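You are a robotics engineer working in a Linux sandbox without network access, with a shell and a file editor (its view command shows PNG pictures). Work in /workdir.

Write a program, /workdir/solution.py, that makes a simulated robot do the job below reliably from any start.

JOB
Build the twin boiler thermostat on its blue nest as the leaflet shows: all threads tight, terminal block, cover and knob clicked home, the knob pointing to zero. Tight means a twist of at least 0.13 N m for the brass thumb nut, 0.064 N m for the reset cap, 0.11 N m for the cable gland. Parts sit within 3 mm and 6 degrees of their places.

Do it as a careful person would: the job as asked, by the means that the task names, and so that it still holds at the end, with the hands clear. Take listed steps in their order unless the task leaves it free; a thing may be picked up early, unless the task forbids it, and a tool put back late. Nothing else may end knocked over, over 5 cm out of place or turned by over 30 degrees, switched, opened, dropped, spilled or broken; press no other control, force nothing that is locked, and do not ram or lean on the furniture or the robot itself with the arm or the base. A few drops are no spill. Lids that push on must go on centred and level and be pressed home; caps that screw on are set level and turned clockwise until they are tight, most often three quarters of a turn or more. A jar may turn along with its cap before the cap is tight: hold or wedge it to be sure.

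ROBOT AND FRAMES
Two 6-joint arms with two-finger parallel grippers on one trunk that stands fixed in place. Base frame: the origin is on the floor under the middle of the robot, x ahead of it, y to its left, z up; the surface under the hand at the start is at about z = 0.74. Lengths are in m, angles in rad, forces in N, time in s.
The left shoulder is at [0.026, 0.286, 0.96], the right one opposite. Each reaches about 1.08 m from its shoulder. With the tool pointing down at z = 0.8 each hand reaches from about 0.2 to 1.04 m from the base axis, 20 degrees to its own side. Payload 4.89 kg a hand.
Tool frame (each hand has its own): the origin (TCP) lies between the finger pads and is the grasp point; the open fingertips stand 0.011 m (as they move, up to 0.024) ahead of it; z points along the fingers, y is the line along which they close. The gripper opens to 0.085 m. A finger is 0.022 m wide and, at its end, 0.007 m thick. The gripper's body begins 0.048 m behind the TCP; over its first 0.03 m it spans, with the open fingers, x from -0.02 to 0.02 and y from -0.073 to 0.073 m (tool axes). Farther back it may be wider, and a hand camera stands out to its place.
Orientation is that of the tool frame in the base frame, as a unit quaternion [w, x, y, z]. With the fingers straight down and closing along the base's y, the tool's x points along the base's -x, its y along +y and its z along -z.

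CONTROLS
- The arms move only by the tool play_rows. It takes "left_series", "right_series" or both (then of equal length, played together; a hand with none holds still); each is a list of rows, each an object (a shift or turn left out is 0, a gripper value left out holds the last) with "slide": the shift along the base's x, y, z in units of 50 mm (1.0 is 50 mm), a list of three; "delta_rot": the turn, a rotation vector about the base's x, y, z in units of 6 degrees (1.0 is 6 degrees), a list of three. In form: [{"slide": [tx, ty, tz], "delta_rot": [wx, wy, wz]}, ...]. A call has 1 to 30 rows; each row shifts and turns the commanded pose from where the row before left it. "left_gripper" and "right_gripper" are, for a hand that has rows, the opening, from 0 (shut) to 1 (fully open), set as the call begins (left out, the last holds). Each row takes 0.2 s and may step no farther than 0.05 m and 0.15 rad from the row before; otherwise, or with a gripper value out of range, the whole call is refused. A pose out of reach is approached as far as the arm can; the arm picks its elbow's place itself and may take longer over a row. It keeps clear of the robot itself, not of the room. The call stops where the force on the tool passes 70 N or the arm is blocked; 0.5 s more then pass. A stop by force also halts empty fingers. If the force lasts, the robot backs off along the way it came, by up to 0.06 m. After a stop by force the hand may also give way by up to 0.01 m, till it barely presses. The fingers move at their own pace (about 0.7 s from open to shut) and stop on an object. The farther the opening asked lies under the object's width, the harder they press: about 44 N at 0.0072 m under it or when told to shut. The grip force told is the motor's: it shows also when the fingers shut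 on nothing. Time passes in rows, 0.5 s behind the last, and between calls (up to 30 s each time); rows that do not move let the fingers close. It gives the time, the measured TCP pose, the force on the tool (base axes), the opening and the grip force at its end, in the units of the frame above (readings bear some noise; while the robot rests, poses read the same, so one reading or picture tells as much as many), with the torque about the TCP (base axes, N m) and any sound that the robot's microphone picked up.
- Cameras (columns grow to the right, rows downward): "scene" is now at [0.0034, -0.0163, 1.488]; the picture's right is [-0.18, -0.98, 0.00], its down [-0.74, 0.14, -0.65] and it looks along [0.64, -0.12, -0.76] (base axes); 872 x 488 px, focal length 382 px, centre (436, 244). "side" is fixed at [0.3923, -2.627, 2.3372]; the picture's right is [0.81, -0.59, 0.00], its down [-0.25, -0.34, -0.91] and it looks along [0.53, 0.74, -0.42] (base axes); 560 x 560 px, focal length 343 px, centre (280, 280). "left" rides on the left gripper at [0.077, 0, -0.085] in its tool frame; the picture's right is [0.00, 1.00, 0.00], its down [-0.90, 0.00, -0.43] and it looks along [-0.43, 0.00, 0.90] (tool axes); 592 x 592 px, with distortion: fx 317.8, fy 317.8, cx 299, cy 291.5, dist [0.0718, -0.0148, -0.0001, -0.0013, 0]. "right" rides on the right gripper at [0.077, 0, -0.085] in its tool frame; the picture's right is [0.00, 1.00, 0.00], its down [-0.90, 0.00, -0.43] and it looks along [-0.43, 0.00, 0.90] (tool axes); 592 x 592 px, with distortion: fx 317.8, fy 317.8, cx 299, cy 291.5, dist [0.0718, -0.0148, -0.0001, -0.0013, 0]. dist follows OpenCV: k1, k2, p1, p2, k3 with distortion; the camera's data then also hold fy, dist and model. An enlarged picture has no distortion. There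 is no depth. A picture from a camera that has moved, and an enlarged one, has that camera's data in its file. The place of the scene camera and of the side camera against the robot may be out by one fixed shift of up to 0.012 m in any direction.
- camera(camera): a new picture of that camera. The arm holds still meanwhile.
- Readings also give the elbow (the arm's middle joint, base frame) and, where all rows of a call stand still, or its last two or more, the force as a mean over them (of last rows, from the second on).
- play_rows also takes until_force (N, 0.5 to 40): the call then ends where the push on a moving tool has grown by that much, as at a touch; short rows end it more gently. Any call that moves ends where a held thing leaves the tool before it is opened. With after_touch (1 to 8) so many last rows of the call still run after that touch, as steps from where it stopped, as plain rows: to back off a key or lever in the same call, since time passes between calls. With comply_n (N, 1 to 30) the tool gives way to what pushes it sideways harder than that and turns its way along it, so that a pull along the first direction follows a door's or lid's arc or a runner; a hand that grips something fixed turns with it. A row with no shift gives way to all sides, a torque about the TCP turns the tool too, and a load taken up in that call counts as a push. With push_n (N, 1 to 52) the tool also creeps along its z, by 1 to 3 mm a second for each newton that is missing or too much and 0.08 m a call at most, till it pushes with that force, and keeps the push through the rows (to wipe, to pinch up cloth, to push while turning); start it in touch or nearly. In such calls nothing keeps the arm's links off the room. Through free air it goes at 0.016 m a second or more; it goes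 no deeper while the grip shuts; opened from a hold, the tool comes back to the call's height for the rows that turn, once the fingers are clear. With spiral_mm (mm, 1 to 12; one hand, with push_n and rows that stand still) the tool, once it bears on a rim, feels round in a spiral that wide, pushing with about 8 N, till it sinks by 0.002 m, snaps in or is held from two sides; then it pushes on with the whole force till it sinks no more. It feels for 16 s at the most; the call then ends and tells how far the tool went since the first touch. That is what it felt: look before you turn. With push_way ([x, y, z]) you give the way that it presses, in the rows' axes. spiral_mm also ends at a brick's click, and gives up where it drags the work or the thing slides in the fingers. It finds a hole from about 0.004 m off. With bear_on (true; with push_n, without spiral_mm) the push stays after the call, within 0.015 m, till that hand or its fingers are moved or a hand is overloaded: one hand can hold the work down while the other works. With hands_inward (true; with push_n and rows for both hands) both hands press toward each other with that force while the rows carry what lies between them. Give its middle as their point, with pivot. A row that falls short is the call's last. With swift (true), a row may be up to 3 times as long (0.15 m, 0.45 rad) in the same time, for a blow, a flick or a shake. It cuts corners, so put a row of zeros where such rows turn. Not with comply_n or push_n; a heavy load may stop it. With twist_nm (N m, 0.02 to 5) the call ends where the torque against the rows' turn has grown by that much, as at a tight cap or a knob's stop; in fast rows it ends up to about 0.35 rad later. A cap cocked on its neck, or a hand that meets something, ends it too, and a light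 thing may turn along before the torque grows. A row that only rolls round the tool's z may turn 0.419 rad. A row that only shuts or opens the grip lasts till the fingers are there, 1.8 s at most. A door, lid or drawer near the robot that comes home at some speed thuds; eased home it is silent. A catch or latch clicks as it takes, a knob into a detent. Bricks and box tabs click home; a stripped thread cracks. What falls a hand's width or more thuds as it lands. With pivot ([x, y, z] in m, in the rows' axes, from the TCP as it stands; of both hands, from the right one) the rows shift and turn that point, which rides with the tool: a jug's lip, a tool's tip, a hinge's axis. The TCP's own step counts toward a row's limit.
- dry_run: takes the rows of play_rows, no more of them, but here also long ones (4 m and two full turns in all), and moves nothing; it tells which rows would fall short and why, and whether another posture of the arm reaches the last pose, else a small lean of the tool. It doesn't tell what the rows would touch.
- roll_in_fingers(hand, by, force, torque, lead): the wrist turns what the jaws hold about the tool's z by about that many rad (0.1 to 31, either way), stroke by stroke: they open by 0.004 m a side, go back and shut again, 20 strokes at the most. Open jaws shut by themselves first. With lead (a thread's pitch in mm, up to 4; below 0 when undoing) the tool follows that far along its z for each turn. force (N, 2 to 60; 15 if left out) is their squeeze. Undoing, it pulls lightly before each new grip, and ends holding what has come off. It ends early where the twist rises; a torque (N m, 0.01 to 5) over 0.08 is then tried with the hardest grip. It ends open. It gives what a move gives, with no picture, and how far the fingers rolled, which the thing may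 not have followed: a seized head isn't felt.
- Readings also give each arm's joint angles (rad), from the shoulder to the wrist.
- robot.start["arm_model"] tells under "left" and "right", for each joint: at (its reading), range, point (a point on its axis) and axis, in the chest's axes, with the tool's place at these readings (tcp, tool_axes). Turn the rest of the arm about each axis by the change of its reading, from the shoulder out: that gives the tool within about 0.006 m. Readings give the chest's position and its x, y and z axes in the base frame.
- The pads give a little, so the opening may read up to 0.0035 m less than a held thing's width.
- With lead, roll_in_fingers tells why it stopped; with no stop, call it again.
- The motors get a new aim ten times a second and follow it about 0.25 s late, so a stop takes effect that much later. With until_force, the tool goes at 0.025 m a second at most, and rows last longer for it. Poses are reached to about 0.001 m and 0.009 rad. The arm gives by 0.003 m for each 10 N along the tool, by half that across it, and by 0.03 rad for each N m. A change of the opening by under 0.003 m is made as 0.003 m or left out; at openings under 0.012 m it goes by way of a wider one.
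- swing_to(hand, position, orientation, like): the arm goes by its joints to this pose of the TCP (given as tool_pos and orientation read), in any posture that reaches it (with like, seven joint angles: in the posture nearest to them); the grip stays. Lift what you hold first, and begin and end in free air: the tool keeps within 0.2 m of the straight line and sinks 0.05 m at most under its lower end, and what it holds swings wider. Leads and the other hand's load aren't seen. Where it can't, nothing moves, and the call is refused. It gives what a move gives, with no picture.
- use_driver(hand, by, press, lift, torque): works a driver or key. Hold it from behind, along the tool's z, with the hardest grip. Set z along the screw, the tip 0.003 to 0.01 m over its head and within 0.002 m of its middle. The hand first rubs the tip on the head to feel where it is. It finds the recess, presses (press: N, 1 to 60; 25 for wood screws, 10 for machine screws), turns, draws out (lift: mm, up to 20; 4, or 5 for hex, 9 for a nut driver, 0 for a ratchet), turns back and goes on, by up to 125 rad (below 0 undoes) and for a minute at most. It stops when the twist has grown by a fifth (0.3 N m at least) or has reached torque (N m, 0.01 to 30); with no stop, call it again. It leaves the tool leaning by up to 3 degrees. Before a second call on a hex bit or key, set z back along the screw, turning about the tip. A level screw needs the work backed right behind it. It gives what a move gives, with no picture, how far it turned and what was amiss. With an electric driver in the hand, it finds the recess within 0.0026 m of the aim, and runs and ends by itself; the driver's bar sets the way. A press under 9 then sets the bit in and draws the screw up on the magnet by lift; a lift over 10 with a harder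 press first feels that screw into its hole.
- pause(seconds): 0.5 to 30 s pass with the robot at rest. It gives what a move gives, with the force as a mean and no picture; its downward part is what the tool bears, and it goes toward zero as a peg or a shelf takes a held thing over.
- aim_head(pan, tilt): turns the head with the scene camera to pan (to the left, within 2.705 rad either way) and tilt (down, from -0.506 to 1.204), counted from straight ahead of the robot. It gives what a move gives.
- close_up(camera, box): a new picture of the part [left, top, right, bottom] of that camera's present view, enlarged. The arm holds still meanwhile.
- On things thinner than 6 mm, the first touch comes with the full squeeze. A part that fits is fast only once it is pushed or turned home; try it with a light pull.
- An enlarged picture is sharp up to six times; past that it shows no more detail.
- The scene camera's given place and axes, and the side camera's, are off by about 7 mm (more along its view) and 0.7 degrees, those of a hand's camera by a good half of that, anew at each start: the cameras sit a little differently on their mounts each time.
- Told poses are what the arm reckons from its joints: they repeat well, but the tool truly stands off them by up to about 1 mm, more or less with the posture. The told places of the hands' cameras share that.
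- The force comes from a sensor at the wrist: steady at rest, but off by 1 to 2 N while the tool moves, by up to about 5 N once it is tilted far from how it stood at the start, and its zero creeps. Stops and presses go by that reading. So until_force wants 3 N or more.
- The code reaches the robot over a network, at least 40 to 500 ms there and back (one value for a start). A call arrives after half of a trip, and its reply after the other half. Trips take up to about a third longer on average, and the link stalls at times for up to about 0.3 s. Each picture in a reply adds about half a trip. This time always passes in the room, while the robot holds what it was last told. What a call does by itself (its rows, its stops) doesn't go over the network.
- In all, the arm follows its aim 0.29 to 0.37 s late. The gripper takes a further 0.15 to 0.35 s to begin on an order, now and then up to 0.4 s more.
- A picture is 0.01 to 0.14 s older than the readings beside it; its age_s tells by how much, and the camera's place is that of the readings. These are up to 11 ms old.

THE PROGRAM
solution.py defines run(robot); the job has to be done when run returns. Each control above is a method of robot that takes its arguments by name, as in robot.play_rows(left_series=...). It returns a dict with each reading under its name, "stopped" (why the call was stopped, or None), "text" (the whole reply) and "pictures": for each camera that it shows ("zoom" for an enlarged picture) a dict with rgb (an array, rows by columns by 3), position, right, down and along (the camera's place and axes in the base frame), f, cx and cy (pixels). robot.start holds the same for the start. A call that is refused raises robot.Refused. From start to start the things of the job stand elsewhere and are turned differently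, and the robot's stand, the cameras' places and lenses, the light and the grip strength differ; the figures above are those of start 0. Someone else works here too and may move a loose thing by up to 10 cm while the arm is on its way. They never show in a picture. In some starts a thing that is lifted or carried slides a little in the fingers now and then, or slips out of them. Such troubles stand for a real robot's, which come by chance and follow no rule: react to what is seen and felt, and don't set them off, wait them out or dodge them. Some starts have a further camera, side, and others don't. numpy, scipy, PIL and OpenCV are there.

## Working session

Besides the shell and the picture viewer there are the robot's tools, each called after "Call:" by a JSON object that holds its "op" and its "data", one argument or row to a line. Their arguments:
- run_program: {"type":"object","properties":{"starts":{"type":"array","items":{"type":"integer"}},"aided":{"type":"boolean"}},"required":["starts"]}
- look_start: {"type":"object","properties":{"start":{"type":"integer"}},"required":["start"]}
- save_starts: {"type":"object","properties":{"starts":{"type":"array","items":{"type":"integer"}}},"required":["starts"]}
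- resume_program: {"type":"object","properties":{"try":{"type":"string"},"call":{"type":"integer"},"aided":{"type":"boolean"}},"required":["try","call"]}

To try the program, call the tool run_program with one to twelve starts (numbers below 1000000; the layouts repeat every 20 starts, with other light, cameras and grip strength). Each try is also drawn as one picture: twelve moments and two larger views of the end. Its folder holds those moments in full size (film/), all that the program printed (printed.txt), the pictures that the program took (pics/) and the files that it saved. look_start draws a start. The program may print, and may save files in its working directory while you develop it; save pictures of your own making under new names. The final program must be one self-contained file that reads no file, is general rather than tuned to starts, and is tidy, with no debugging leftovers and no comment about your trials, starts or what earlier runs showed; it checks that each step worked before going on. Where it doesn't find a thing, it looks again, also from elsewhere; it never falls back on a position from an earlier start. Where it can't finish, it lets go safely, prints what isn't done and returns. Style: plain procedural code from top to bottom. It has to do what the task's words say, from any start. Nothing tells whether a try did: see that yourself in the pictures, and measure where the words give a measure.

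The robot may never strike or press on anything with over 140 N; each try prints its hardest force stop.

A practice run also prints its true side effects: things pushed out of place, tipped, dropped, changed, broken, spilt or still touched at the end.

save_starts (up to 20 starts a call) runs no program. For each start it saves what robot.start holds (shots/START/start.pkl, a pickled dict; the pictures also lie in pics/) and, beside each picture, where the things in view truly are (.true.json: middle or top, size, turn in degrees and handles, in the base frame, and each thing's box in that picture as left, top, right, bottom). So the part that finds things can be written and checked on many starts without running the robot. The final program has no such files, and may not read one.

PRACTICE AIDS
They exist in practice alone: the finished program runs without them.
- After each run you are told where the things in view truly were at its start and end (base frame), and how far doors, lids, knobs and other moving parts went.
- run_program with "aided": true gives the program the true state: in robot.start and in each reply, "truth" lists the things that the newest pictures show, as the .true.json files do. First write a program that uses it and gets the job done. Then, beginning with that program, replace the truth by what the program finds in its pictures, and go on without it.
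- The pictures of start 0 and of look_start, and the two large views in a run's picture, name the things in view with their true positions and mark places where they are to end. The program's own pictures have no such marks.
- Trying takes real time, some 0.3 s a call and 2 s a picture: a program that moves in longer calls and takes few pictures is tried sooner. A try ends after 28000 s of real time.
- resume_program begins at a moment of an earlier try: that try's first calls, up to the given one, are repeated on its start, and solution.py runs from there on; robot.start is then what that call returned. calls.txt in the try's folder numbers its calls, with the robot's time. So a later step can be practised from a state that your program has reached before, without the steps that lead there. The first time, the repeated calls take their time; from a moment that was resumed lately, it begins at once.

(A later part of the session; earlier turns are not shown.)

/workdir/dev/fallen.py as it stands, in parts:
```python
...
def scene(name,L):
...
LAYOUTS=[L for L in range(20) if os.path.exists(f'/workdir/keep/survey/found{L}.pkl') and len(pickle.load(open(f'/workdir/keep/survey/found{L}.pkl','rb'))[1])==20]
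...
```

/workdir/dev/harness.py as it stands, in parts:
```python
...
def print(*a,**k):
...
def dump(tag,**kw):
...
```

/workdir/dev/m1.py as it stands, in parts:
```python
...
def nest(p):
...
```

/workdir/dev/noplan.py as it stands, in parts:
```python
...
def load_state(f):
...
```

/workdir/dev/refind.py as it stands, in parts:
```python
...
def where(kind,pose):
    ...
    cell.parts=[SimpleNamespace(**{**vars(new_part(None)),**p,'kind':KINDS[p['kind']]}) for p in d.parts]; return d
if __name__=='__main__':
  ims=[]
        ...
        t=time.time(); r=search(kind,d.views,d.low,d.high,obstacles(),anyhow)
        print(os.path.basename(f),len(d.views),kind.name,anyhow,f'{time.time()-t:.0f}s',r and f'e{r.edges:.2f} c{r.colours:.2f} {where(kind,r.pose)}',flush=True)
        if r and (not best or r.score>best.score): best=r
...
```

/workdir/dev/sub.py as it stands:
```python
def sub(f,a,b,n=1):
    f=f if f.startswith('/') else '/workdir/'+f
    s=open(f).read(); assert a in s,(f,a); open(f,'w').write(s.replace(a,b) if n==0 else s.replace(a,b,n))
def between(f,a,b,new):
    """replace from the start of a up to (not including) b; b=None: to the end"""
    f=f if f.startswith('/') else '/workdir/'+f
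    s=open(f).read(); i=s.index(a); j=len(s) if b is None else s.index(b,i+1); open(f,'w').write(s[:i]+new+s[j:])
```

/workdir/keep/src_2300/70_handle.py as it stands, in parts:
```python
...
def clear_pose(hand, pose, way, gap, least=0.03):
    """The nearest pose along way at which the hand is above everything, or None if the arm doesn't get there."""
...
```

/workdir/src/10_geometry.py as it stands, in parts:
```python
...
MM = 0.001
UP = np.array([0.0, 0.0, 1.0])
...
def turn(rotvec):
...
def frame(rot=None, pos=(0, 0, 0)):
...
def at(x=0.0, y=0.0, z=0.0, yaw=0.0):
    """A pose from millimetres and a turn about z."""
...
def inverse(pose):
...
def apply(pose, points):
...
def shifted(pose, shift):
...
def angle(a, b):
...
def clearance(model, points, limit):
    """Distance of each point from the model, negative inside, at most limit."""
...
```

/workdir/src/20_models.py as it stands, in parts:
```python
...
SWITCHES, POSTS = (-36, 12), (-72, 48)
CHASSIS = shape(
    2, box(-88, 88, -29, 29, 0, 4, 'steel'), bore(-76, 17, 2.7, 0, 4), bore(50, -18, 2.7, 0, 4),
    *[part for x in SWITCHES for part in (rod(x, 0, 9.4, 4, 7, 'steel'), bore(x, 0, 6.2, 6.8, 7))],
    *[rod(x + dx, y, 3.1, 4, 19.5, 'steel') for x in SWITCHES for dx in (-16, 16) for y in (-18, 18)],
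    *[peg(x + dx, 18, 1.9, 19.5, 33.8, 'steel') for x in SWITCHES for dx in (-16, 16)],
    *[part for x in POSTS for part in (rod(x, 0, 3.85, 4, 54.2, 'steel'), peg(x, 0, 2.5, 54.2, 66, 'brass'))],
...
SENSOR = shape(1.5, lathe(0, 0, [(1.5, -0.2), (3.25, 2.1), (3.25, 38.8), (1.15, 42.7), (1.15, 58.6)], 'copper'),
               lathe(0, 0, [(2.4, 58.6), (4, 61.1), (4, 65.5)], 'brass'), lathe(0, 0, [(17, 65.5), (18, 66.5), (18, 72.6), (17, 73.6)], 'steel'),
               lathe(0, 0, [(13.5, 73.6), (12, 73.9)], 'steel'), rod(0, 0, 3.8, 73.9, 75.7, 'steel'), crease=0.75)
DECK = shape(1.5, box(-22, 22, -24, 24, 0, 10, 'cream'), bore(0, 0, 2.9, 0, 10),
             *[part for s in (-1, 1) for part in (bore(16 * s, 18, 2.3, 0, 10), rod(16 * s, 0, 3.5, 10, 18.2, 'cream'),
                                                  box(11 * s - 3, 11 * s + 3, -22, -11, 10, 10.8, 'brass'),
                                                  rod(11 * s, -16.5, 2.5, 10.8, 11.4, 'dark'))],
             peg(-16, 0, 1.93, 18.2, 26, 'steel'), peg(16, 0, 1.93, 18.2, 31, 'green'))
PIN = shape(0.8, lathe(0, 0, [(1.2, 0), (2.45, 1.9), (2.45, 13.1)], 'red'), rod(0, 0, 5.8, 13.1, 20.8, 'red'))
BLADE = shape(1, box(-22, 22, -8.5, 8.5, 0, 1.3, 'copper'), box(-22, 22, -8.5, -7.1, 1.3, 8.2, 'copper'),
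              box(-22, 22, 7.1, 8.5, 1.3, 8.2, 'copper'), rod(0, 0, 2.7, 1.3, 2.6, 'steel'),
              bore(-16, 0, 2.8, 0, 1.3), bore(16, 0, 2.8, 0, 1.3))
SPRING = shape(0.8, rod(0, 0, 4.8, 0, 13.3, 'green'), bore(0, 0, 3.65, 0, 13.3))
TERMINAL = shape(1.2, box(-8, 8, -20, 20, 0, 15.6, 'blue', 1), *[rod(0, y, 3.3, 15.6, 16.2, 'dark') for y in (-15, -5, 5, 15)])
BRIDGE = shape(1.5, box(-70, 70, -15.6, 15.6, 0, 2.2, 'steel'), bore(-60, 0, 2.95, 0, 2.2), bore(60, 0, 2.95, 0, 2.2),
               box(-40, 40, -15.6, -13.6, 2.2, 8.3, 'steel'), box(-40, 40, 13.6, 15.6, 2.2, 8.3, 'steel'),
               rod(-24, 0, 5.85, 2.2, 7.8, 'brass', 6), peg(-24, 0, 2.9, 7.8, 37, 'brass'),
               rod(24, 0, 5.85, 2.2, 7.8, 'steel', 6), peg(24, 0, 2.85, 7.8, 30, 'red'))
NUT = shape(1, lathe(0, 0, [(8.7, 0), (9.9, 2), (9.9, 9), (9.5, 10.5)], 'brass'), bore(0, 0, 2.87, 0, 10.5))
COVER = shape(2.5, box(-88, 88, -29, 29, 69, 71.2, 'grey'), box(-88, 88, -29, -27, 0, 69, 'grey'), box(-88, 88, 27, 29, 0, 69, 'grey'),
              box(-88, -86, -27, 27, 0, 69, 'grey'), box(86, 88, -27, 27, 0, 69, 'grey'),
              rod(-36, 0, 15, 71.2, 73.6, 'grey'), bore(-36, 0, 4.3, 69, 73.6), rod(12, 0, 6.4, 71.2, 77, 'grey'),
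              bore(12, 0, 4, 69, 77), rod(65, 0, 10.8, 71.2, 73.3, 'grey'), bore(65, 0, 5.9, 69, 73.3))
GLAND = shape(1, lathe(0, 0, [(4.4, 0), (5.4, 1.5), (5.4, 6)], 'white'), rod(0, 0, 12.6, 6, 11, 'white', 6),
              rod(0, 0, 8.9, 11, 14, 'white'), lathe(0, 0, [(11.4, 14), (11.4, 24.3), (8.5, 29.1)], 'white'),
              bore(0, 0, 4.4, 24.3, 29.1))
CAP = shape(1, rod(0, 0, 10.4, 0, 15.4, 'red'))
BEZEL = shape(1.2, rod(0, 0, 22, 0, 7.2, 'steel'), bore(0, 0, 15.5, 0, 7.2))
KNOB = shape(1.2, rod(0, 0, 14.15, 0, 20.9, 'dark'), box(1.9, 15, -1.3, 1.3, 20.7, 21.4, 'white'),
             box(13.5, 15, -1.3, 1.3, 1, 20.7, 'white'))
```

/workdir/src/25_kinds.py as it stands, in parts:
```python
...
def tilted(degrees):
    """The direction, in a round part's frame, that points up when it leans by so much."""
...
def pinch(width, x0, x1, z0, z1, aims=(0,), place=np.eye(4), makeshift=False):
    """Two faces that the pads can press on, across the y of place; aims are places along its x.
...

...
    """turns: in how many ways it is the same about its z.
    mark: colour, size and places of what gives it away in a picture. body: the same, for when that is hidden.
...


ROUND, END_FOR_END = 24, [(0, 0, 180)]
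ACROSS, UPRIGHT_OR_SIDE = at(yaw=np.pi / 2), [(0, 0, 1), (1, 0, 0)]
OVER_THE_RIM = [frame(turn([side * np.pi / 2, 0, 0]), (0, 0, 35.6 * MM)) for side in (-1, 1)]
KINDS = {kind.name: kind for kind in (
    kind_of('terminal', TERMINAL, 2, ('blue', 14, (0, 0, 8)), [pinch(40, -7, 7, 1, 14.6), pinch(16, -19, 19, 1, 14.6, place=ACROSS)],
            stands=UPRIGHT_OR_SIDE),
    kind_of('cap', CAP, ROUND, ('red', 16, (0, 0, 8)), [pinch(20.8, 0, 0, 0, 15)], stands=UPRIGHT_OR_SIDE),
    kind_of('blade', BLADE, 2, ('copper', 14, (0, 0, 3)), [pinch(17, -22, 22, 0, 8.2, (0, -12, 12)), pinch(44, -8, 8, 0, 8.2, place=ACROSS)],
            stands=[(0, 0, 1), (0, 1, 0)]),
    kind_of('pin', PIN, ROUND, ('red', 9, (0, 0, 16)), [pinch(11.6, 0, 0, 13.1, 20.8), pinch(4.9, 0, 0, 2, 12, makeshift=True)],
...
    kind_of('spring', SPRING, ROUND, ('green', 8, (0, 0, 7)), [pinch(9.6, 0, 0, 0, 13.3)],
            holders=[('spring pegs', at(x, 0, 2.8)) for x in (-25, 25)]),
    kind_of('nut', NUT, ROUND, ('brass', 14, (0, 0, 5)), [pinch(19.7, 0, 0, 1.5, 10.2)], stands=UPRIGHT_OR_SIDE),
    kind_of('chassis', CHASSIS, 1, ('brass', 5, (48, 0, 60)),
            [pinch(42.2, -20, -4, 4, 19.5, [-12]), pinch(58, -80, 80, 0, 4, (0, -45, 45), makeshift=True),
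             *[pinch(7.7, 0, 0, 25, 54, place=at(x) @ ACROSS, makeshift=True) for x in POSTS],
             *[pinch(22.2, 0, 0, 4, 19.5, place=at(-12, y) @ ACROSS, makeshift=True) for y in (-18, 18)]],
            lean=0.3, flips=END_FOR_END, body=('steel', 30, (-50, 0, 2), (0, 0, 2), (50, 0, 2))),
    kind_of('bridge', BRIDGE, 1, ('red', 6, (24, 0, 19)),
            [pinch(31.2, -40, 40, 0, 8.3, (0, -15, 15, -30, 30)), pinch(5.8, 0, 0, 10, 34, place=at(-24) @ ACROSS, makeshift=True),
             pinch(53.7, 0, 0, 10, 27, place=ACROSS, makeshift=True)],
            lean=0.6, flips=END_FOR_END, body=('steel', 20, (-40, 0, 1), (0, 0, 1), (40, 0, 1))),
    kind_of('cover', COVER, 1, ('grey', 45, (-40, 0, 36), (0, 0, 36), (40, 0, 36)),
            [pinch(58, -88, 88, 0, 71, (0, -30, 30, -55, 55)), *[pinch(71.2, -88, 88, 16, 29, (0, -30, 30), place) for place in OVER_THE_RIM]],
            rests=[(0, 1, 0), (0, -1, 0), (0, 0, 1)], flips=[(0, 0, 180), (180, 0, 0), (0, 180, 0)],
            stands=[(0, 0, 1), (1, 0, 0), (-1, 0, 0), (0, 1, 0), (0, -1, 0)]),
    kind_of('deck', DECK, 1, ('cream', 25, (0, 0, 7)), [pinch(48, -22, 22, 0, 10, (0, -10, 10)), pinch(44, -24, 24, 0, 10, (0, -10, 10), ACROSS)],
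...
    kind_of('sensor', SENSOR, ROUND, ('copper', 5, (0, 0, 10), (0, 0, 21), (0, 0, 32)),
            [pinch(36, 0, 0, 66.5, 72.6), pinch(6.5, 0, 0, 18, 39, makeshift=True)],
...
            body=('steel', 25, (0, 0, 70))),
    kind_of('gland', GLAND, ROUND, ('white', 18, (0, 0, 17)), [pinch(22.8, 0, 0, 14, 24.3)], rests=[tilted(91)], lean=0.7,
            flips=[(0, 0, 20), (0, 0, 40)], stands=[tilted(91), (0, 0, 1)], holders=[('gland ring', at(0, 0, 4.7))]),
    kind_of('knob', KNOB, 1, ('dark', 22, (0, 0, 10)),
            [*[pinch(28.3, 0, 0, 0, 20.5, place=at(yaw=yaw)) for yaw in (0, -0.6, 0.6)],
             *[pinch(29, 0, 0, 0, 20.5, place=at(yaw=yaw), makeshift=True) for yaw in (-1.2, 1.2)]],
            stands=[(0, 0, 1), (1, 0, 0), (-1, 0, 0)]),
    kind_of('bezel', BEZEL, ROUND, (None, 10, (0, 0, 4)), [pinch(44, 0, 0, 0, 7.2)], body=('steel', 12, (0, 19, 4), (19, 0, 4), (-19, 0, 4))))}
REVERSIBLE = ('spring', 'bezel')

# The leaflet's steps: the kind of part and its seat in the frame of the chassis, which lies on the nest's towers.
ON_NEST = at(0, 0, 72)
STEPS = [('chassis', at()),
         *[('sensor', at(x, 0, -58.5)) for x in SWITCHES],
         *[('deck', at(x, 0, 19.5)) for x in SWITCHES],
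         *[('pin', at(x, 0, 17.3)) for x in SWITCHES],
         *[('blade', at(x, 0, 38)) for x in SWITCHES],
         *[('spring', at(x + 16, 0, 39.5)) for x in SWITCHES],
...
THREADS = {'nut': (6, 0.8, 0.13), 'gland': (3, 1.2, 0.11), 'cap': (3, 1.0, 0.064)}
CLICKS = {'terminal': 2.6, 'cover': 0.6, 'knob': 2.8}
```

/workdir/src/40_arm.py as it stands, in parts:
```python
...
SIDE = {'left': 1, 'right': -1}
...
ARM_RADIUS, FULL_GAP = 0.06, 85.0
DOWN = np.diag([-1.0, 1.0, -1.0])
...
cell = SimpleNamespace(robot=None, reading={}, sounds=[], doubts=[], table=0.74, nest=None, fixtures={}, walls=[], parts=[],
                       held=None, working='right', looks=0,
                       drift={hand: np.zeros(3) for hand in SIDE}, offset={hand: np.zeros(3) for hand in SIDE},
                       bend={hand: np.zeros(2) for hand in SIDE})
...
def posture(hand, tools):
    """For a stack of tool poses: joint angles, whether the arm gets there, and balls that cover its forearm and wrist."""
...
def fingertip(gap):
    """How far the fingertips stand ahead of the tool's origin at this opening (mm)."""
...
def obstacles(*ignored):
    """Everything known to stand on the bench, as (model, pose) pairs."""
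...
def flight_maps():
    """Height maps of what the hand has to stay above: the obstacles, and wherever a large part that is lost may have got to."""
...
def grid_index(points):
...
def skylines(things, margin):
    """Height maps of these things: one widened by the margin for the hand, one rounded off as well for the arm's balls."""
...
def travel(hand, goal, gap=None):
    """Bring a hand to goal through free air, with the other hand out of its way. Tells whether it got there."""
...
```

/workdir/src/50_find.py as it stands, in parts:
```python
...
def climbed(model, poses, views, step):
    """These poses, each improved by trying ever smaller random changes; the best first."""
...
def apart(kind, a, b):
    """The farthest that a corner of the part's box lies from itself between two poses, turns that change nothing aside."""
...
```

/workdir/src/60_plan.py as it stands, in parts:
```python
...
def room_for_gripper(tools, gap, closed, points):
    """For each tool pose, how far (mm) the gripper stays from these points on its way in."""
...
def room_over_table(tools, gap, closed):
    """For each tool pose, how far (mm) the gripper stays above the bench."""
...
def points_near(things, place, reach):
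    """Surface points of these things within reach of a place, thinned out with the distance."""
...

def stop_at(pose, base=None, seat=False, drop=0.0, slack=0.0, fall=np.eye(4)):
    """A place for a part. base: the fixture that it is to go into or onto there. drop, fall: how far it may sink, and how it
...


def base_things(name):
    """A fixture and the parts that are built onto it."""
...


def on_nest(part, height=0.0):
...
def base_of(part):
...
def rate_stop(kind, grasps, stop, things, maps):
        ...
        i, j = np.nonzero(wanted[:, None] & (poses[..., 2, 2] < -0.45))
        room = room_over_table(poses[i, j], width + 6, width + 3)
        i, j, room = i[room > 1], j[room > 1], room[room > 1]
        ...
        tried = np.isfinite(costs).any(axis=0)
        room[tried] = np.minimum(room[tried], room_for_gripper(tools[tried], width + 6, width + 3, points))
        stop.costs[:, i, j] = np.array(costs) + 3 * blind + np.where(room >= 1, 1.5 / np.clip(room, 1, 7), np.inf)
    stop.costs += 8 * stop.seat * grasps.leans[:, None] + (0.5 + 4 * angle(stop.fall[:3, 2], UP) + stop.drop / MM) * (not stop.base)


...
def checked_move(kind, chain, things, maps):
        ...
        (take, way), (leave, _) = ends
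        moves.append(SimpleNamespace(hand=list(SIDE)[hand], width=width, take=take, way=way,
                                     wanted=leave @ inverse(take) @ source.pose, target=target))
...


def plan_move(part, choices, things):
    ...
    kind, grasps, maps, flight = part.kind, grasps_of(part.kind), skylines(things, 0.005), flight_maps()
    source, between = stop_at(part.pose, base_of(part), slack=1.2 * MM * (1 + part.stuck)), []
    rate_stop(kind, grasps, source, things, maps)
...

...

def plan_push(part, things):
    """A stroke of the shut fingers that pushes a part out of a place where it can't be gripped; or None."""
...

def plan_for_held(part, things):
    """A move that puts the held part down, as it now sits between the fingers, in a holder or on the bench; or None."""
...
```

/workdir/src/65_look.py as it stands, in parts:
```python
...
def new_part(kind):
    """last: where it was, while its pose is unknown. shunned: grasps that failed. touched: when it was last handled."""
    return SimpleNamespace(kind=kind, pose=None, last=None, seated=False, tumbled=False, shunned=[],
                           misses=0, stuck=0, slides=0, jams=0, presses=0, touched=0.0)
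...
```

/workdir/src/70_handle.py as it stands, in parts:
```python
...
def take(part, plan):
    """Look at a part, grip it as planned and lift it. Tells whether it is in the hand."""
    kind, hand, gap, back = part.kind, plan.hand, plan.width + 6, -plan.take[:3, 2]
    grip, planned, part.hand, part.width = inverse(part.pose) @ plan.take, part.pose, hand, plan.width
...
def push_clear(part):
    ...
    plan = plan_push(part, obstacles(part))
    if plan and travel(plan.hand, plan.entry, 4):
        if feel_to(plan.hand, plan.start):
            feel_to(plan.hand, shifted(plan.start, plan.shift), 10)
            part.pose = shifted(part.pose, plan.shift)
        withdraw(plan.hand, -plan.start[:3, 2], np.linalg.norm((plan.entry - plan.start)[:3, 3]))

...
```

```bash
cd /workdir && export OMP_NUM_THREADS=1 OPENBLAS_NUM_THREADS=1
python3 -c "import mujoco" 2>&1 | tail -1; cat > dev/dropper.py <<'E'
"""dropper.py N seed kinds...: crude quasi-static drops onto the nest; what does the planner make of them?"""
exec(open('/workdir/dev/fallen.py').read().split("if __name__")[0])
def fall(kind,pose,things,rng,steps=900):
    m=kind.model; com=m.skin.mean(0); own=m.cloud[::len(m.cloud)//500+1]; own=np.concatenate([own,m.corners[::len(m.corners)//150+1]])
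    st={}
    def pen(p):
        c=apply(p,com)
        if 'c' not in st or np.linalg.norm(c-st['c'])>.008:
            st['c']=c; st['t']=[(a,inverse(b)) for a,b in things if clearance(a,apply(inverse(b),c[None]),m.radius*1.4+.012)[0]<m.radius*1.4+.011]
        w=apply(p,own); d=cell.table-w[:,2].min()
        for a,b in st['t']:
            d=max(d,-clearance(a,apply(b,w),.0002).min())
            if d>.0002: break
        return d
    tol=max(.0002,pen(pose)+1e-5)
    while pen(shifted(pose,-.001*UP))<tol: pose=shifted(pose,-.001*UP)
    idle=0
    for i in range(steps*3):
        s=10**rng.uniform(-3.6,-2.5); c=apply(pose,com); d=rng.normal(0,s,3)*(rng.random(3)<.7); d[2]=-abs(d[2])-.15*np.hypot(*d[:2])-s*.03
        w=rng.normal(0,s/m.radius*1.5,3)*[1,1,.3]*(rng.random()<.8)
        p=frame(turn(w),c+d-turn(w)@c)@pose
        if pen(p)<tol:
            pose=p; idle=0
            while pen(shifted(pose,-.001*UP))<tol: pose=shifted(pose,-.001*UP)
        else: idle+=1
        if idle>150: break
    return pose
def nest_drop(name,rng):
    part,seat=scene(name,rng.choice(LAYOUTS)); k=part.kind
    while True:
        w=rng.normal(0,.35,3) if rng.random()<.7 else rng.normal(0,2,3)
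        pose=shifted(frame(turn(w)@seat[:3,:3],seat[:3,3]*[1,1,0]),cell.nest[:3,:3]@[rng.normal(0,.035),rng.normal(0,.022),0]+(cell.table+.2+k.model.radius)*UP)
        part.pose=fall(k,pose,obstacles(part),rng)
        if on_nest(part): return part,seat
def recover(part,seat,rng):
    out=''
    for _ in range(8):
        if part.kind.name not in THREADS and part.kind.name not in CLICKS and apart(part.kind,part.pose,seat)<2*MM: return out+'S'
        p,m=next_move([part],seat)
        if m is None:
            if part.stuck:
                q=plan_push(part,obstacles(part))
                if q is None and part.stuck==2: return out+'X'
                if q: out+='P'; part.pose=fall(part.kind,shifted(part.pose,q.shift),obstacles(part),rng)
            else: out+='.'
            part.stuck=min(part.stuck+1,2); continue
        out+='o' if p is not part else 'S' if m.target.seat else 'h' if m.target.base else 't' if angle(m.target.fall[:3,2],UP)>.02 else 'b'
        if p is part and not m.target.seat: return out+'+'
        if m.target.seat: return out
        p.pose=m.target.fall@shifted(m.wanted,-m.target.drop*UP)
    return out+'?'
def state(): return dict(parts=[{**vars(p),'kind':p.kind.name} for p in cell.parts],leaflet=cell.walls[0][1],nest=cell.nest)
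if __name__=='__main__':
  os.makedirs('/workdir/keep/drops',exist_ok=True)
  for name in sys.argv[3:]:
    for i in range(int(sys.argv[1])):
        rng=np.random.default_rng([int(sys.argv[2]),i,len(name)]); t=time.time(); f=f'/workdir/keep/drops/{name}_{sys.argv[2]}_{i}.pkl'
        if os.path.exists(f): part=load_state(f); seat=cell.nest@ON_NEST@STEPS[sum(p.seated for p in cell.parts)][1]
        else:
            part,seat=nest_drop(name,rng); pickle.dump(dict(state(),index=[p is part for p in cell.parts].index(True)),open(f,'wb'))
        w=where(part.kind,part.pose).split(' z')[0]; r=recover(part,seat,rng)
        print(name,i,w,r,f'{time.time()-t:.0f}s',flush=True)
E
(timeout 560 python3 dev/dropper.py 8 1 spring pin nut blade sensor > /tmp/f1.txt 2>&1 &) ; timeout 560 python3 dev/dropper.py 8 1 deck terminal bridge cover > /tmp/f2.txt 2>&1; sleep 5; cat /tmp/f1.txt /tmp/f2.txt | tr -s ' '
```

```text
spring 0 [-31. -19. 106.] up[0.24 0.97 0.01] .X 3s
spring 1 [ 17. -1. 117.] up[ 0.98 -0.15 0.13] .X 2s
spring 2 [-10. 50. 5.] up[-0.29 0.96 -0. ] .PPPPPPP? 5s
spring 3 [ -4. -48. 5.] up[-0.96 -0.28 0. ] o.PPh+ 5s
spring 4 [ 34. -44. 6.] up[ 0. 0. -1.] ob+ 10s
spring 5 [ 2. 20. 106.] up[ 0.22 0.97 -0. ] .X 2s
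spring 6 [ 1. 49. 5.] up[-0.7 0.72 -0. ] o.PoPPPP? 7s
spring 7 [55. 7. 83.] up[-0.01 0. 1. ] h+ 2s
pin 0 [ 15. 9. 107.] up[-0.13 -0.99 0. ] .X 2s
pin 1 [ 4. 17. 106.] up[-0.95 -0.12 0.28] .X 2s
pin 2 [-29. -32. 14.] up[ 1. -0.07 0.07] oh+ 6s
pin 3 [ 6. -49. 5.] up[ 0.36 -0.9 0.26] h+ 2s
pin 4 [ 22. -40. 9.] up[ 0.45 -0.34 0.82] b+ 3s
pin 5 [ -3. 10. 106.] up[ 0.76 -0.59 0.28] o.X 4s
pin 6 [ 93. -10. 19.] up[-0.01 0.02 -1. ] b+ 3s
pin 7 [24. 46. 6.] up[ 0.37 -0.93 0.02] o.PX 2s
nut 0 [57. 1. 86.] up[-0.92 0.4 0.01] .X 2s
nut 1 [ 39. 12. 134.] up[-0.02 -0. 1. ] S 1s
nut 2 [ 5. -48. 5.] up[ 0.01 -0.01 1. ] b+ 1s
nut 3 [ 38. -52. 5.] up[-0. 0.01 1. ] b+ 1s
nut 4 [ 60. -49. 5.] up[0.01 0.01 1. ] b+ 2s
nut 5 [ 30. 12. 136.] up[ 0.35 -0.05 0.93] S 1s
nut 6 [ 32. -13. 137.] up[-0.37 0.13 0.92] S 1s
nut 7 [64. 52. 5.] up[-0.01 -0.01 1. ] b+ 2s
blade 0 [-75. 52. 4.] up[0. 0.01 1. ] b+ 5s
blade 1 [ 17. -45. 8.] up[0.01 0.56 0.83] b+ 4s
blade 2 [47. 23. 94.] up[-0.66 -0.05 0.75] S 1s
blade 3 [-23. 51. 4.] up[0. 0.01 1. ] .X 4s
blade 4 [56. 12. 80.] up[0.01 0. 1. ] S 2s
blade 5 [-19. -46. 13.] up[0.2 0.97 0.13] b+ 4s
blade 6 [ -1. -40. 11.] up[0.15 0.49 0.86] b+ 5s
blade 7 [ 10. -21. 106.] up[-0.01 0.02 1. ] b+ 5s
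sensor 0 [-46. -23. 84.] up[-0.62 -0.49 0.61] h+ 4s
sensor 1 [-10. -3. 92.] up[0.88 0.3 0.37] h+ 3s
sensor 2 [-15. 37. 71.] up[-0.69 0.33 0.65] h+ 4s
sensor 3 [-10. -27. 15.] up[0.57 0.82 0.1 ] h+ 4s
sensor 4 [ 20. -46. 55.] up[-0.58 0.17 -0.8 ] b+ 4s
sensor 5 [-52. 62. 11.] up[-0.32 0.92 0.23] h+ 3s
sensor 6 [-34. 24. 83.] up[-0.72 0.32 0.61] h+ 5s
sensor 7 [44. 6. 87.] up[-0.55 -0.81 0.21] h+ 4s
deck 0 [ 18. -5. 107.] up[-0.29 0.21 0.93] S 2s
deck 1 [ 13. -18. 102.] up[-0.05 0.24 0.97] S 1s
deck 2 [32. 60. 27.] up[-0. 0.96 0.27] b+ 9s
deck 3 [ 26. 7. 115.] up[ 0.66 -0.17 0.73] S 1s
deck 4 [76. 13. 92.] up[0.01 0.04 1. ] S 1s
deck 5 [ 10. -18. 115.] up[-0.01 -0.85 0.53] b+ 9s
deck 6 [ 11. -48. 30.] up[-0.79 -0.17 0.59] oS 5s
deck 7 [ 29. -64. 20.] up[-0.2 0.01 0.98] oS 2s
terminal 0 [74. 8. 86.] up[-0.95 0. 0.33] .Pb+ 7s
terminal 1 [63. -0. 85.] up[-0.1 -0.01 0.99] S 1s
terminal 2 [43. 49. 8.] up[ 1. -0. 0.01] b+ 4s
terminal 3 [ 5. -39. 28.] up[ 0.06 1. -0.02] o.PPPb+ 11s
terminal 4 [-15. 53. 12.] up[ 0.01 -0.23 0.97] b+ 3s
terminal 5 [117. -44. 8.] up[-0.03 0. -1. ] b+ 5s
terminal 6 [ 91. -15. 16.] up[-1. 0.01 -0.03] b+ 5s
terminal 7 [68. 7. 86.] up[-0.99 0.12 -0.06] .X 1s
bridge 0 [-75. -0. 119.] up[ 0.46 -0.26 0.85] S 1s
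bridge 1 [-26. -15. 141.] up[0.45 0.29 0.84] S 1s
bridge 2 [-65. 62. 24.] up[-0. -0.74 0.68] b+ 5s
bridge 3 [-45. -52. 23.] up[0. 0.33 0.94] b+ 4s
bridge 4 [ -7. -55. 24.] up[-0. 0.56 0.83] b+ 4s
bridge 5 [-42. 16. 135.] up[-0.2 0.92 0.34] b+ 5s
bridge 6 [-27. 54. 9.] up[-0. 0.9 -0.43] o.PPPPPP? 20s
bridge 7 [ 8. 13. 139.] up[ 0.16 -0.39 0.91] S 1s
cover 0 [-75. 59. 75.] up[ 0.3 -0.94 0.18] b+ 8s
cover 1 [ 9. -75. 41.] up[0.13 0.99 0.03] o.Pb+ 23s
cover 2 [ 49. 12. 115.] up[-0.54 -0.23 0.81] S 2s
cover 3 [-48. -7. 137.] up[0.54 0.07 0.84] S 3s
cover 4 [ 47. 13. 125.] up[-0.46 -0.27 0.84] S 1s
cover 5 [-20. 15. 162.] up[-0.1 0.99 0.03] b+ 9s
cover 6 [ -6. -19. 144.] up[0.19 0.4 0.9 ] S 3s
cover 7 [ -1. 22. 129.] up[ 0.02 -0.56 0.83] S 2s
```

```bash
cd /workdir && export OMP_NUM_THREADS=1 OPENBLAS_NUM_THREADS=1 && cat > /tmp/e4.py <<'E'
exec(open('/workdir/dev/sub.py').read())
K='src/25_kinds.py'
between(K,'def kind_of','def kind_of' if 0 else '    """turns','''def flatwise(z0, z1, x0, x1, y0, y1, aims=(0,)):
    """A makeshift pinch on a part's top and bottom faces."""
    return pinch(z1 - z0, x0, x1, y0, y1, aims, frame(turn([-np.pi / 2, 0, 0]), (0, 0, (z0 + z1) / 2 * MM)), True)


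def kind_of(name, model, turns, mark, pinches, rests=((0, 0, 1),), lean=0.0, flips=(), stands=((0, 0, 1),), holders=(), body=None):
''')
between(K,'KINDS = {','REVERSIBLE','''KINDS = {kind.name: kind for kind in (
    kind_of('terminal', TERMINAL, 2, ('blue', 14, (0, 0, 8)),
            [pinch(40, -7, 7, 1, 14.6), pinch(16, -19, 19, 1, 14.6, (0, -14, 14), ACROSS), flatwise(0, 16.2, -4, 4, -18, 18)],
            stands=UPRIGHT_OR_SIDE),
    kind_of('cap', CAP, ROUND, ('red', 16, (0, 0, 8)), [pinch(20.8, 0, 0, 0, 15), flatwise(0, 15.4, -7, 7, -7, 7)], stands=UPRIGHT_OR_SIDE),
    kind_of('blade', BLADE, 2, ('copper', 14, (0, 0, 3)),
            [pinch(17, -22, 22, 0, 8.2, (0, -12, 12)), pinch(44, -8, 8, 0, 8.2, place=ACROSS), flatwise(0, 8.2, -22, 22, -8.5, 8.5)],
            stands=[(0, 0, 1), (0, 1, 0)]),
    kind_of('pin', PIN, ROUND, ('red', 9, (0, 0, 16)),
            [pinch(11.6, 0, 0, 13.1, 20.8), pinch(4.9, 0, 0, 2, 12, makeshift=True), flatwise(0, 20.8, 0, 0, -0.5, 0.5)],
            stands=[tilted(74), tilted(90)], holders=[('pin cups', at(0, y, 11.9)) for y in (-25, 25)]),
    kind_of('spring', SPRING, ROUND, ('green', 8, (0, 0, 7)), [pinch(9.6, 0, 0, 0, 13.3), flatwise(0, 13.3, -3.4, 3.4, -3.4, 3.4)],
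            holders=[('spring pegs', at(x, 0, 2.8)) for x in (-25, 25)]),
    kind_of('nut', NUT, ROUND, ('brass', 14, (0, 0, 5)), [pinch(19.7, 0, 0, 1.5, 10.2), flatwise(0, 10.5, -6.5, 6.5, -6.5, 6.5)],
            stands=UPRIGHT_OR_SIDE),
    kind_of('chassis', CHASSIS, 1, ('brass', 5, (48, 0, 60)),
            [pinch(42.2, -20, -4, 4, 19.5, [-12]), pinch(58, -80, 80, 0, 4, (0, -45, 45), makeshift=True),
             *[pinch(7.7, 0, 0, 25, 54, place=at(x) @ ACROSS, makeshift=True) for x in POSTS],
             *[pinch(22.2, 0, 0, 4, 19.5, place=at(-12, y) @ ACROSS, makeshift=True) for y in (-18, 18)]],
            lean=0.3, flips=END_FOR_END, body=('steel', 30, (-50, 0, 2), (0, 0, 2), (50, 0, 2))),
    kind_of('bridge', BRIDGE, 1, ('red', 6, (24, 0, 19)),
            [pinch(31.2, -40, 40, 0, 8.3, (0, -15, 15, -30, 30)), pinch(31.2, -70, 70, 0, 2.2, (-55, 55, -70, 70), makeshift=True),
             pinch(5.8, 0, 0, 10, 34, place=at(-24) @ ACROSS, makeshift=True), pinch(53.7, 0, 0, 10, 27, place=ACROSS, makeshift=True),
             flatwise(0, 8.3, -40, 40, -15.6, 15.6), flatwise(0, 2.2, -70, 70, -15.6, 15.6, (-58, 58))],
            lean=0.6, flips=END_FOR_END, body=('steel', 20, (-40, 0, 1), (0, 0, 1), (40, 0, 1))),
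    kind_of('cover', COVER, 1, ('grey', 45, (-40, 0, 36), (0, 0, 36), (40, 0, 36)),
            [pinch(58, -88, 88, 0, 71, (0, -30, 30, -55, 55)), *[pinch(71.2, -88, 88, 16, 29, (0, -30, 30), place) for place in OVER_THE_RIM]],
            rests=[(0, 1, 0), (0, -1, 0), (0, 0, 1)], flips=[(0, 0, 180), (180, 0, 0), (0, 180, 0)],
            stands=[(0, 0, 1), (1, 0, 0), (-1, 0, 0), (0, 1, 0), (0, -1, 0)]),
    kind_of('deck', DECK, 1, ('cream', 25, (0, 0, 7)),
            [pinch(48, -22, 22, 0, 10, (0, -10, 10)), pinch(44, -24, 24, 0, 10, (0, -10, 10), ACROSS), flatwise(0, 10, -22, 22, -24, 24)],
            lean=0.4, flips=END_FOR_END, stands=[(0, 0, 1), (0, 1, 0), (0, -1, 0)]),
    kind_of('sensor', SENSOR, ROUND, ('copper', 5, (0, 0, 10), (0, 0, 21), (0, 0, 32)),
            [pinch(36, 0, 0, 66.5, 72.6), pinch(6.5, 0, 0, 18, 39, makeshift=True)],
            rests=[tilted(77)], lean=1.5, stands=[tilted(76.5)], holders=[('rack', at(x, 0, 6.5)) for x in (-35, 35)],
            body=('steel', 25, (0, 0, 70))),
    kind_of('gland', GLAND, ROUND, ('white', 18, (0, 0, 17)), [pinch(22.8, 0, 0, 14, 24.3), flatwise(0, 29.1, -3, 3, -3, 3)],
            rests=[tilted(91)], lean=0.7, flips=[(0, 0, 20), (0, 0, 40)], stands=[tilted(91), (0, 0, 1)],
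            holders=[('gland ring', at(0, 0, 4.7))]),
    kind_of('knob', KNOB, 1, ('dark', 22, (0, 0, 10)),
            [*[pinch(28.3, 0, 0, 0, 20.5, place=at(yaw=yaw)) for yaw in (0, -0.6, 0.6)], flatwise(0, 21.2, -10, 10, -10, 10),
             *[pinch(29, 0, 0, 0, 20.5, place=at(yaw=yaw), makeshift=True) for yaw in (-1.2, 1.2)]],
            stands=[(0, 0, 1), (1, 0, 0), (-1, 0, 0)]),
    kind_of('bezel', BEZEL, ROUND, (None, 10, (0, 0, 4)), [pinch(44, 0, 0, 0, 7.2), flatwise(0, 7.2, -15, 15, -15, 15)],
            body=('steel', 12, (0, 19, 4), (19, 0, 4), (-19, 0, 4))))}
''')
P='src/60_plan.py'
between(P,'def stop_at','def base_things','''def stop_at(pose, base=None, seat=False, drop=0.0, fall=np.eye(4), slack=0.0, play=6.0):
    """A place for a part. base: the fixture that it is to go into or onto there. drop, fall: how far it may sink, and how it
    tips over, when let go. slack: for the place where it lies now, how deep it may seem to reach into its neighbours.
    play: by how much (mm) the fingers open wider than the part there."""
    return SimpleNamespace(pose=pose, base=base, seat=seat, drop=drop, fall=fall, slack=slack, play=play, costs=None)


''')
sub(P,"room = room_over_table(poses[i, j], width + 6, width + 3)","room = room_over_table(poses[i, j], width + stop.play, width + 3)")
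sub(P,"room_for_gripper(tools[tried], width + 6, width + 3, points))","room_for_gripper(tools[tried], width + stop.play, width + 3, points))")
sub(P,"np.where(room >= 1, 1.5 / np.clip(room, 1, 7), np.inf)","np.where(room >= stop.play / 5 - 0.2, 1.5 / np.clip(room, 0.3, 7), np.inf)")
sub(P,"if room_for_gripper(swept, width + 6, width + 3, points).min() > 0.5 \\","if room_for_gripper(swept, width + stop.play, width + 3, points).min() > stop.play / 6 - 0.5 \\")
sub(P,"hand=list(SIDE)[hand], width=width, take=take","hand=list(SIDE)[hand], width=width, gap=width + source.play, take=take")
sub(P,"stop_at(part.pose, base_of(part), slack=1.2 * MM * (1 + part.stuck)), []","stop_at(part.pose, base_of(part), slack=1.2 * MM * (1 + part.stuck), play=3.0 if part.stuck else 6.0), []")
sub('src/70_handle.py',"plan.hand, plan.width + 6, -plan.take[:3, 2]","plan.hand, plan.gap, -plan.take[:3, 2]")
between(P,'def plan_push','def plan_for_held','''def pushing_tools(part):
    """Poses of the shut fingers, at a few heights, in which they would stand inside a part."""
    own = apply(part.pose, part.kind.model.cloud[::3])
    tools = np.array([frame(turn(UP * heading) @ turn([0, tilt, 0]) @ turn([lean, 0, 0]) @ DOWN, own.mean(axis=0))
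                      for heading in np.arange(0, 2 * np.pi, np.pi / 8)
                      for tilt, lean in np.radians([(0, 0), (-20, 0), (20, 0), (-40, 0), (40, 0), (-55, 0), (55, 0), (0, 20), (0, -20)])])
    tools[:, :2, 3] -= fingertip(0) * MM * tools[:, :2, 2]
    tools[:, 2, 3] -= room_over_table(tools, 0, 0) * MM
    heights = np.maximum(np.quantile(own[:, 2], [0.15, 0.45, 0.75]) - cell.table, 2 * MM)
    tools = np.concatenate([tools + (frame(pos=height * UP) - np.eye(4)) for height in np.unique(heights)])
    return tools[room_for_gripper(tools, 0, 0, own) < -1.5], own


def plan_push(part, things):
    """A stroke of the shut fingers that pushes a part out of a place where it can't be gripped; or None."""
    (tools, own), model, maps, plans = pushing_tools(part), part.kind.model, skylines(things, 0.005), []
    points = points_near(things, own.mean(axis=0), 0.3)
    tall = cKDTree(np.concatenate([points[points[:, 2] > own[:, 2].mean()], [own[0] + UP]]))
    for heading in np.arange(0, 2 * np.pi, np.pi / 8):
        way = turn(UP * heading)[:, 0]
        starts, step = tools.copy(), frame(pos=0.002 * way) - np.eye(4)
        for _ in range(int(model.radius / 0.002) + 30):
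            starts[room_for_gripper(starts, 0, 0, own) < 1] -= step
        for count in range(0, 25, 3):
            starts = starts[room_for_gripper(starts + count * step, 0, 0, points) >= 0.5]
            shift = 0.002 * count * way
            if not len(starts) or count and not part_passes(model, part.pose, way, things, -1.2 * MM, 0.002 * count + MM):
                break
            for hand in SIDE if count > 3 else ():
                _, able, balls = posture(hand, starts)
                able &= posture(hand, starts + count * step)[1] & posture(hand, (starts + count * step) @ at(z=-100))[1]
                able &= np.all(balls[..., 2] > maps[1][grid_index(balls)] + ARM_RADIUS + 0.02, axis=1)
                gain = min(tall.query(own.mean(axis=0) + shift)[0], 0.08) / 0.02 + (shift @ part.pushed) / 0.05 ** 2 + count / 50
                plans += [(gain - start[2, 2] - 20 * start[2, 3], hand, start, shift) for start in starts[able]]
    flight = flight_maps()
    for _, hand, start, shift in sorted(plans, key=lambda plan: -plan[0])[:300]:
        entry = clear_pose(hand, start, -start[:3, 2], 0, 0.03, flight)
        if entry is not None:
            return SimpleNamespace(hand=hand, entry=entry, start=start, shift=shift)
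    return None


''')
sub('src/70_handle.py',"travel(plan.hand, plan.entry, 4)","travel(plan.hand, plan.entry, 0)")
sub('src/70_handle.py',"            part.pose = shifted(part.pose, plan.shift)\n","            part.pose, part.pushed = shifted(part.pose, plan.shift), plan.shift\n")
sub('src/65_look.py',"tumbled=False, shunned=[],","tumbled=False, shunned=[], pushed=np.zeros(3),")
sub('dev/dropper.py',"if q: out+='P'; part.pose","if q: out+=f'P{np.linalg.norm(q.shift)*1000:.0f}'; part.pushed=q.shift; part.pose")
E
python3 /tmp/e4.py && (timeout 560 python3 dev/dropper.py 8 1 spring pin nut blade > /tmp/f1.txt 2>&1 &) ; timeout 560 python3 dev/dropper.py 8 1 terminal bridge > /tmp/f2.txt 2>&1; sleep 45; cat /tmp/f1.txt /tmp/f2.txt | tr -s ' '
```

```text
spring 0 [-31. -19. 106.] up[0.24 0.97 0.01] .h+ 7s
spring 1 [ 17. -1. 117.] up[ 0.98 -0.15 0.13] .X 8s
spring 2 [-10. 50. 5.] up[-0.29 0.96 -0. ] b+ 4s
spring 3 [ -4. -48. 5.] up[-0.96 -0.28 0. ] ob+ 5s
spring 4 [ 34. -44. 6.] up[ 0. 0. -1.] ob+ 16s
spring 5 [ 2. 20. 106.] up[ 0.22 0.97 -0. ] .h+ 5s
spring 6 [ 1. 49. 5.] up[-0.7 0.72 -0. ] o.P48b+ 13s
spring 7 [55. 7. 83.] up[-0.01 0. 1. ] h+ 2s
pin 0 [ 15. 9. 107.] up[-0.13 -0.99 0. ] .P48P18P48b+ 17s
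pin 1 [ 4. 17. 106.] up[-0.95 -0.12 0.28] .b+ 5s
pin 2 [-29. -32. 14.] up[ 1. -0.07 0.07] oh+ 11s
pin 3 [ 6. -49. 5.] up[ 0.36 -0.9 0.26] h+ 3s
pin 4 [ 22. -40. 9.] up[ 0.45 -0.34 0.82] b+ 4s
pin 5 [ -3. 10. 106.] up[ 0.76 -0.59 0.28] o.P30P48P48b+ 22s
pin 6 [ 93. -10. 19.] up[-0.01 0.02 -1. ] b+ 4s
pin 7 [24. 46. 6.] up[ 0.37 -0.93 0.02] o.P48oP48b+ 14s
nut 0 [57. 1. 86.] up[-0.92 0.4 0.01] .X 7s
nut 1 [ 39. 12. 134.] up[-0.02 -0. 1. ] S 1s
nut 2 [ 5. -48. 5.] up[ 0.01 -0.01 1. ] b+ 4s
nut 3 [ 38. -52. 5.] up[-0. 0.01 1. ] b+ 4s
nut 4 [ 60. -49. 5.] up[0.01 0.01 1. ] b+ 4s
nut 5 [ 30. 12. 136.] up[ 0.35 -0.05 0.93] S 1s
nut 6 [ 32. -13. 137.] up[-0.37 0.13 0.92] S 1s
nut 7 [64. 52. 5.] up[-0.01 -0.01 1. ] b+ 4s
blade 0 [-75. 52. 4.] up[0. 0.01 1. ] b+ 5s
blade 1 [ 17. -45. 8.] up[0.01 0.56 0.83] b+ 5s
blade 2 [47. 23. 94.] up[-0.66 -0.05 0.75] S 1s
blade 3 [-23. 51. 4.] up[0. 0.01 1. ] .P12X 6s
blade 4 [56. 12. 80.] up[0.01 0. 1. ] S 1s
blade 5 [-19. -46. 13.] up[0.2 0.97 0.13] b+ 5s
terminal 0 [74. 8. 86.] up[-0.95 0. 0.33] b+ 11s
terminal 1 [63. -0. 85.] up[-0.1 -0.01 0.99] S 1s
terminal 2 [43. 49. 8.] up[ 1. -0. 0.01] b+ 7s
terminal 3 [ 5. -39. 28.] up[ 0.06 1. -0.02] b+ 11s
terminal 4 [-15. 53. 12.] up[ 0.01 -0.23 0.97] b+ 6s
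terminal 5 [117. -44. 8.] up[-0.03 0. -1. ] b+ 9s
terminal 6 [ 91. -15. 16.] up[-1. 0.01 -0.03] b+ 7s
terminal 7 [68. 7. 86.] up[-0.99 0.12 -0.06] b+ 8s
bridge 0 [-75. -0. 119.] up[ 0.46 -0.26 0.85] S 2s
bridge 1 [-26. -15. 141.] up[0.45 0.29 0.84] S 1s
bridge 2 [-65. 62. 24.] up[-0. -0.74 0.68] b+ 21s
bridge 3 [-45. -52. 23.] up[0. 0.33 0.94] b+ 8s
bridge 4 [ -7. -55. 24.] up[-0. 0.56 0.83] b+ 8s
bridge 5 [-42. 16. 135.] up[-0.2 0.92 0.34] b+ 17s
bridge 6 [-27. 54. 9.] up[-0. 0.9 -0.43] t+ 29s
bridge 7 [ 8. 13. 139.] up[ 0.16 -0.39 0.91] S 1s
```

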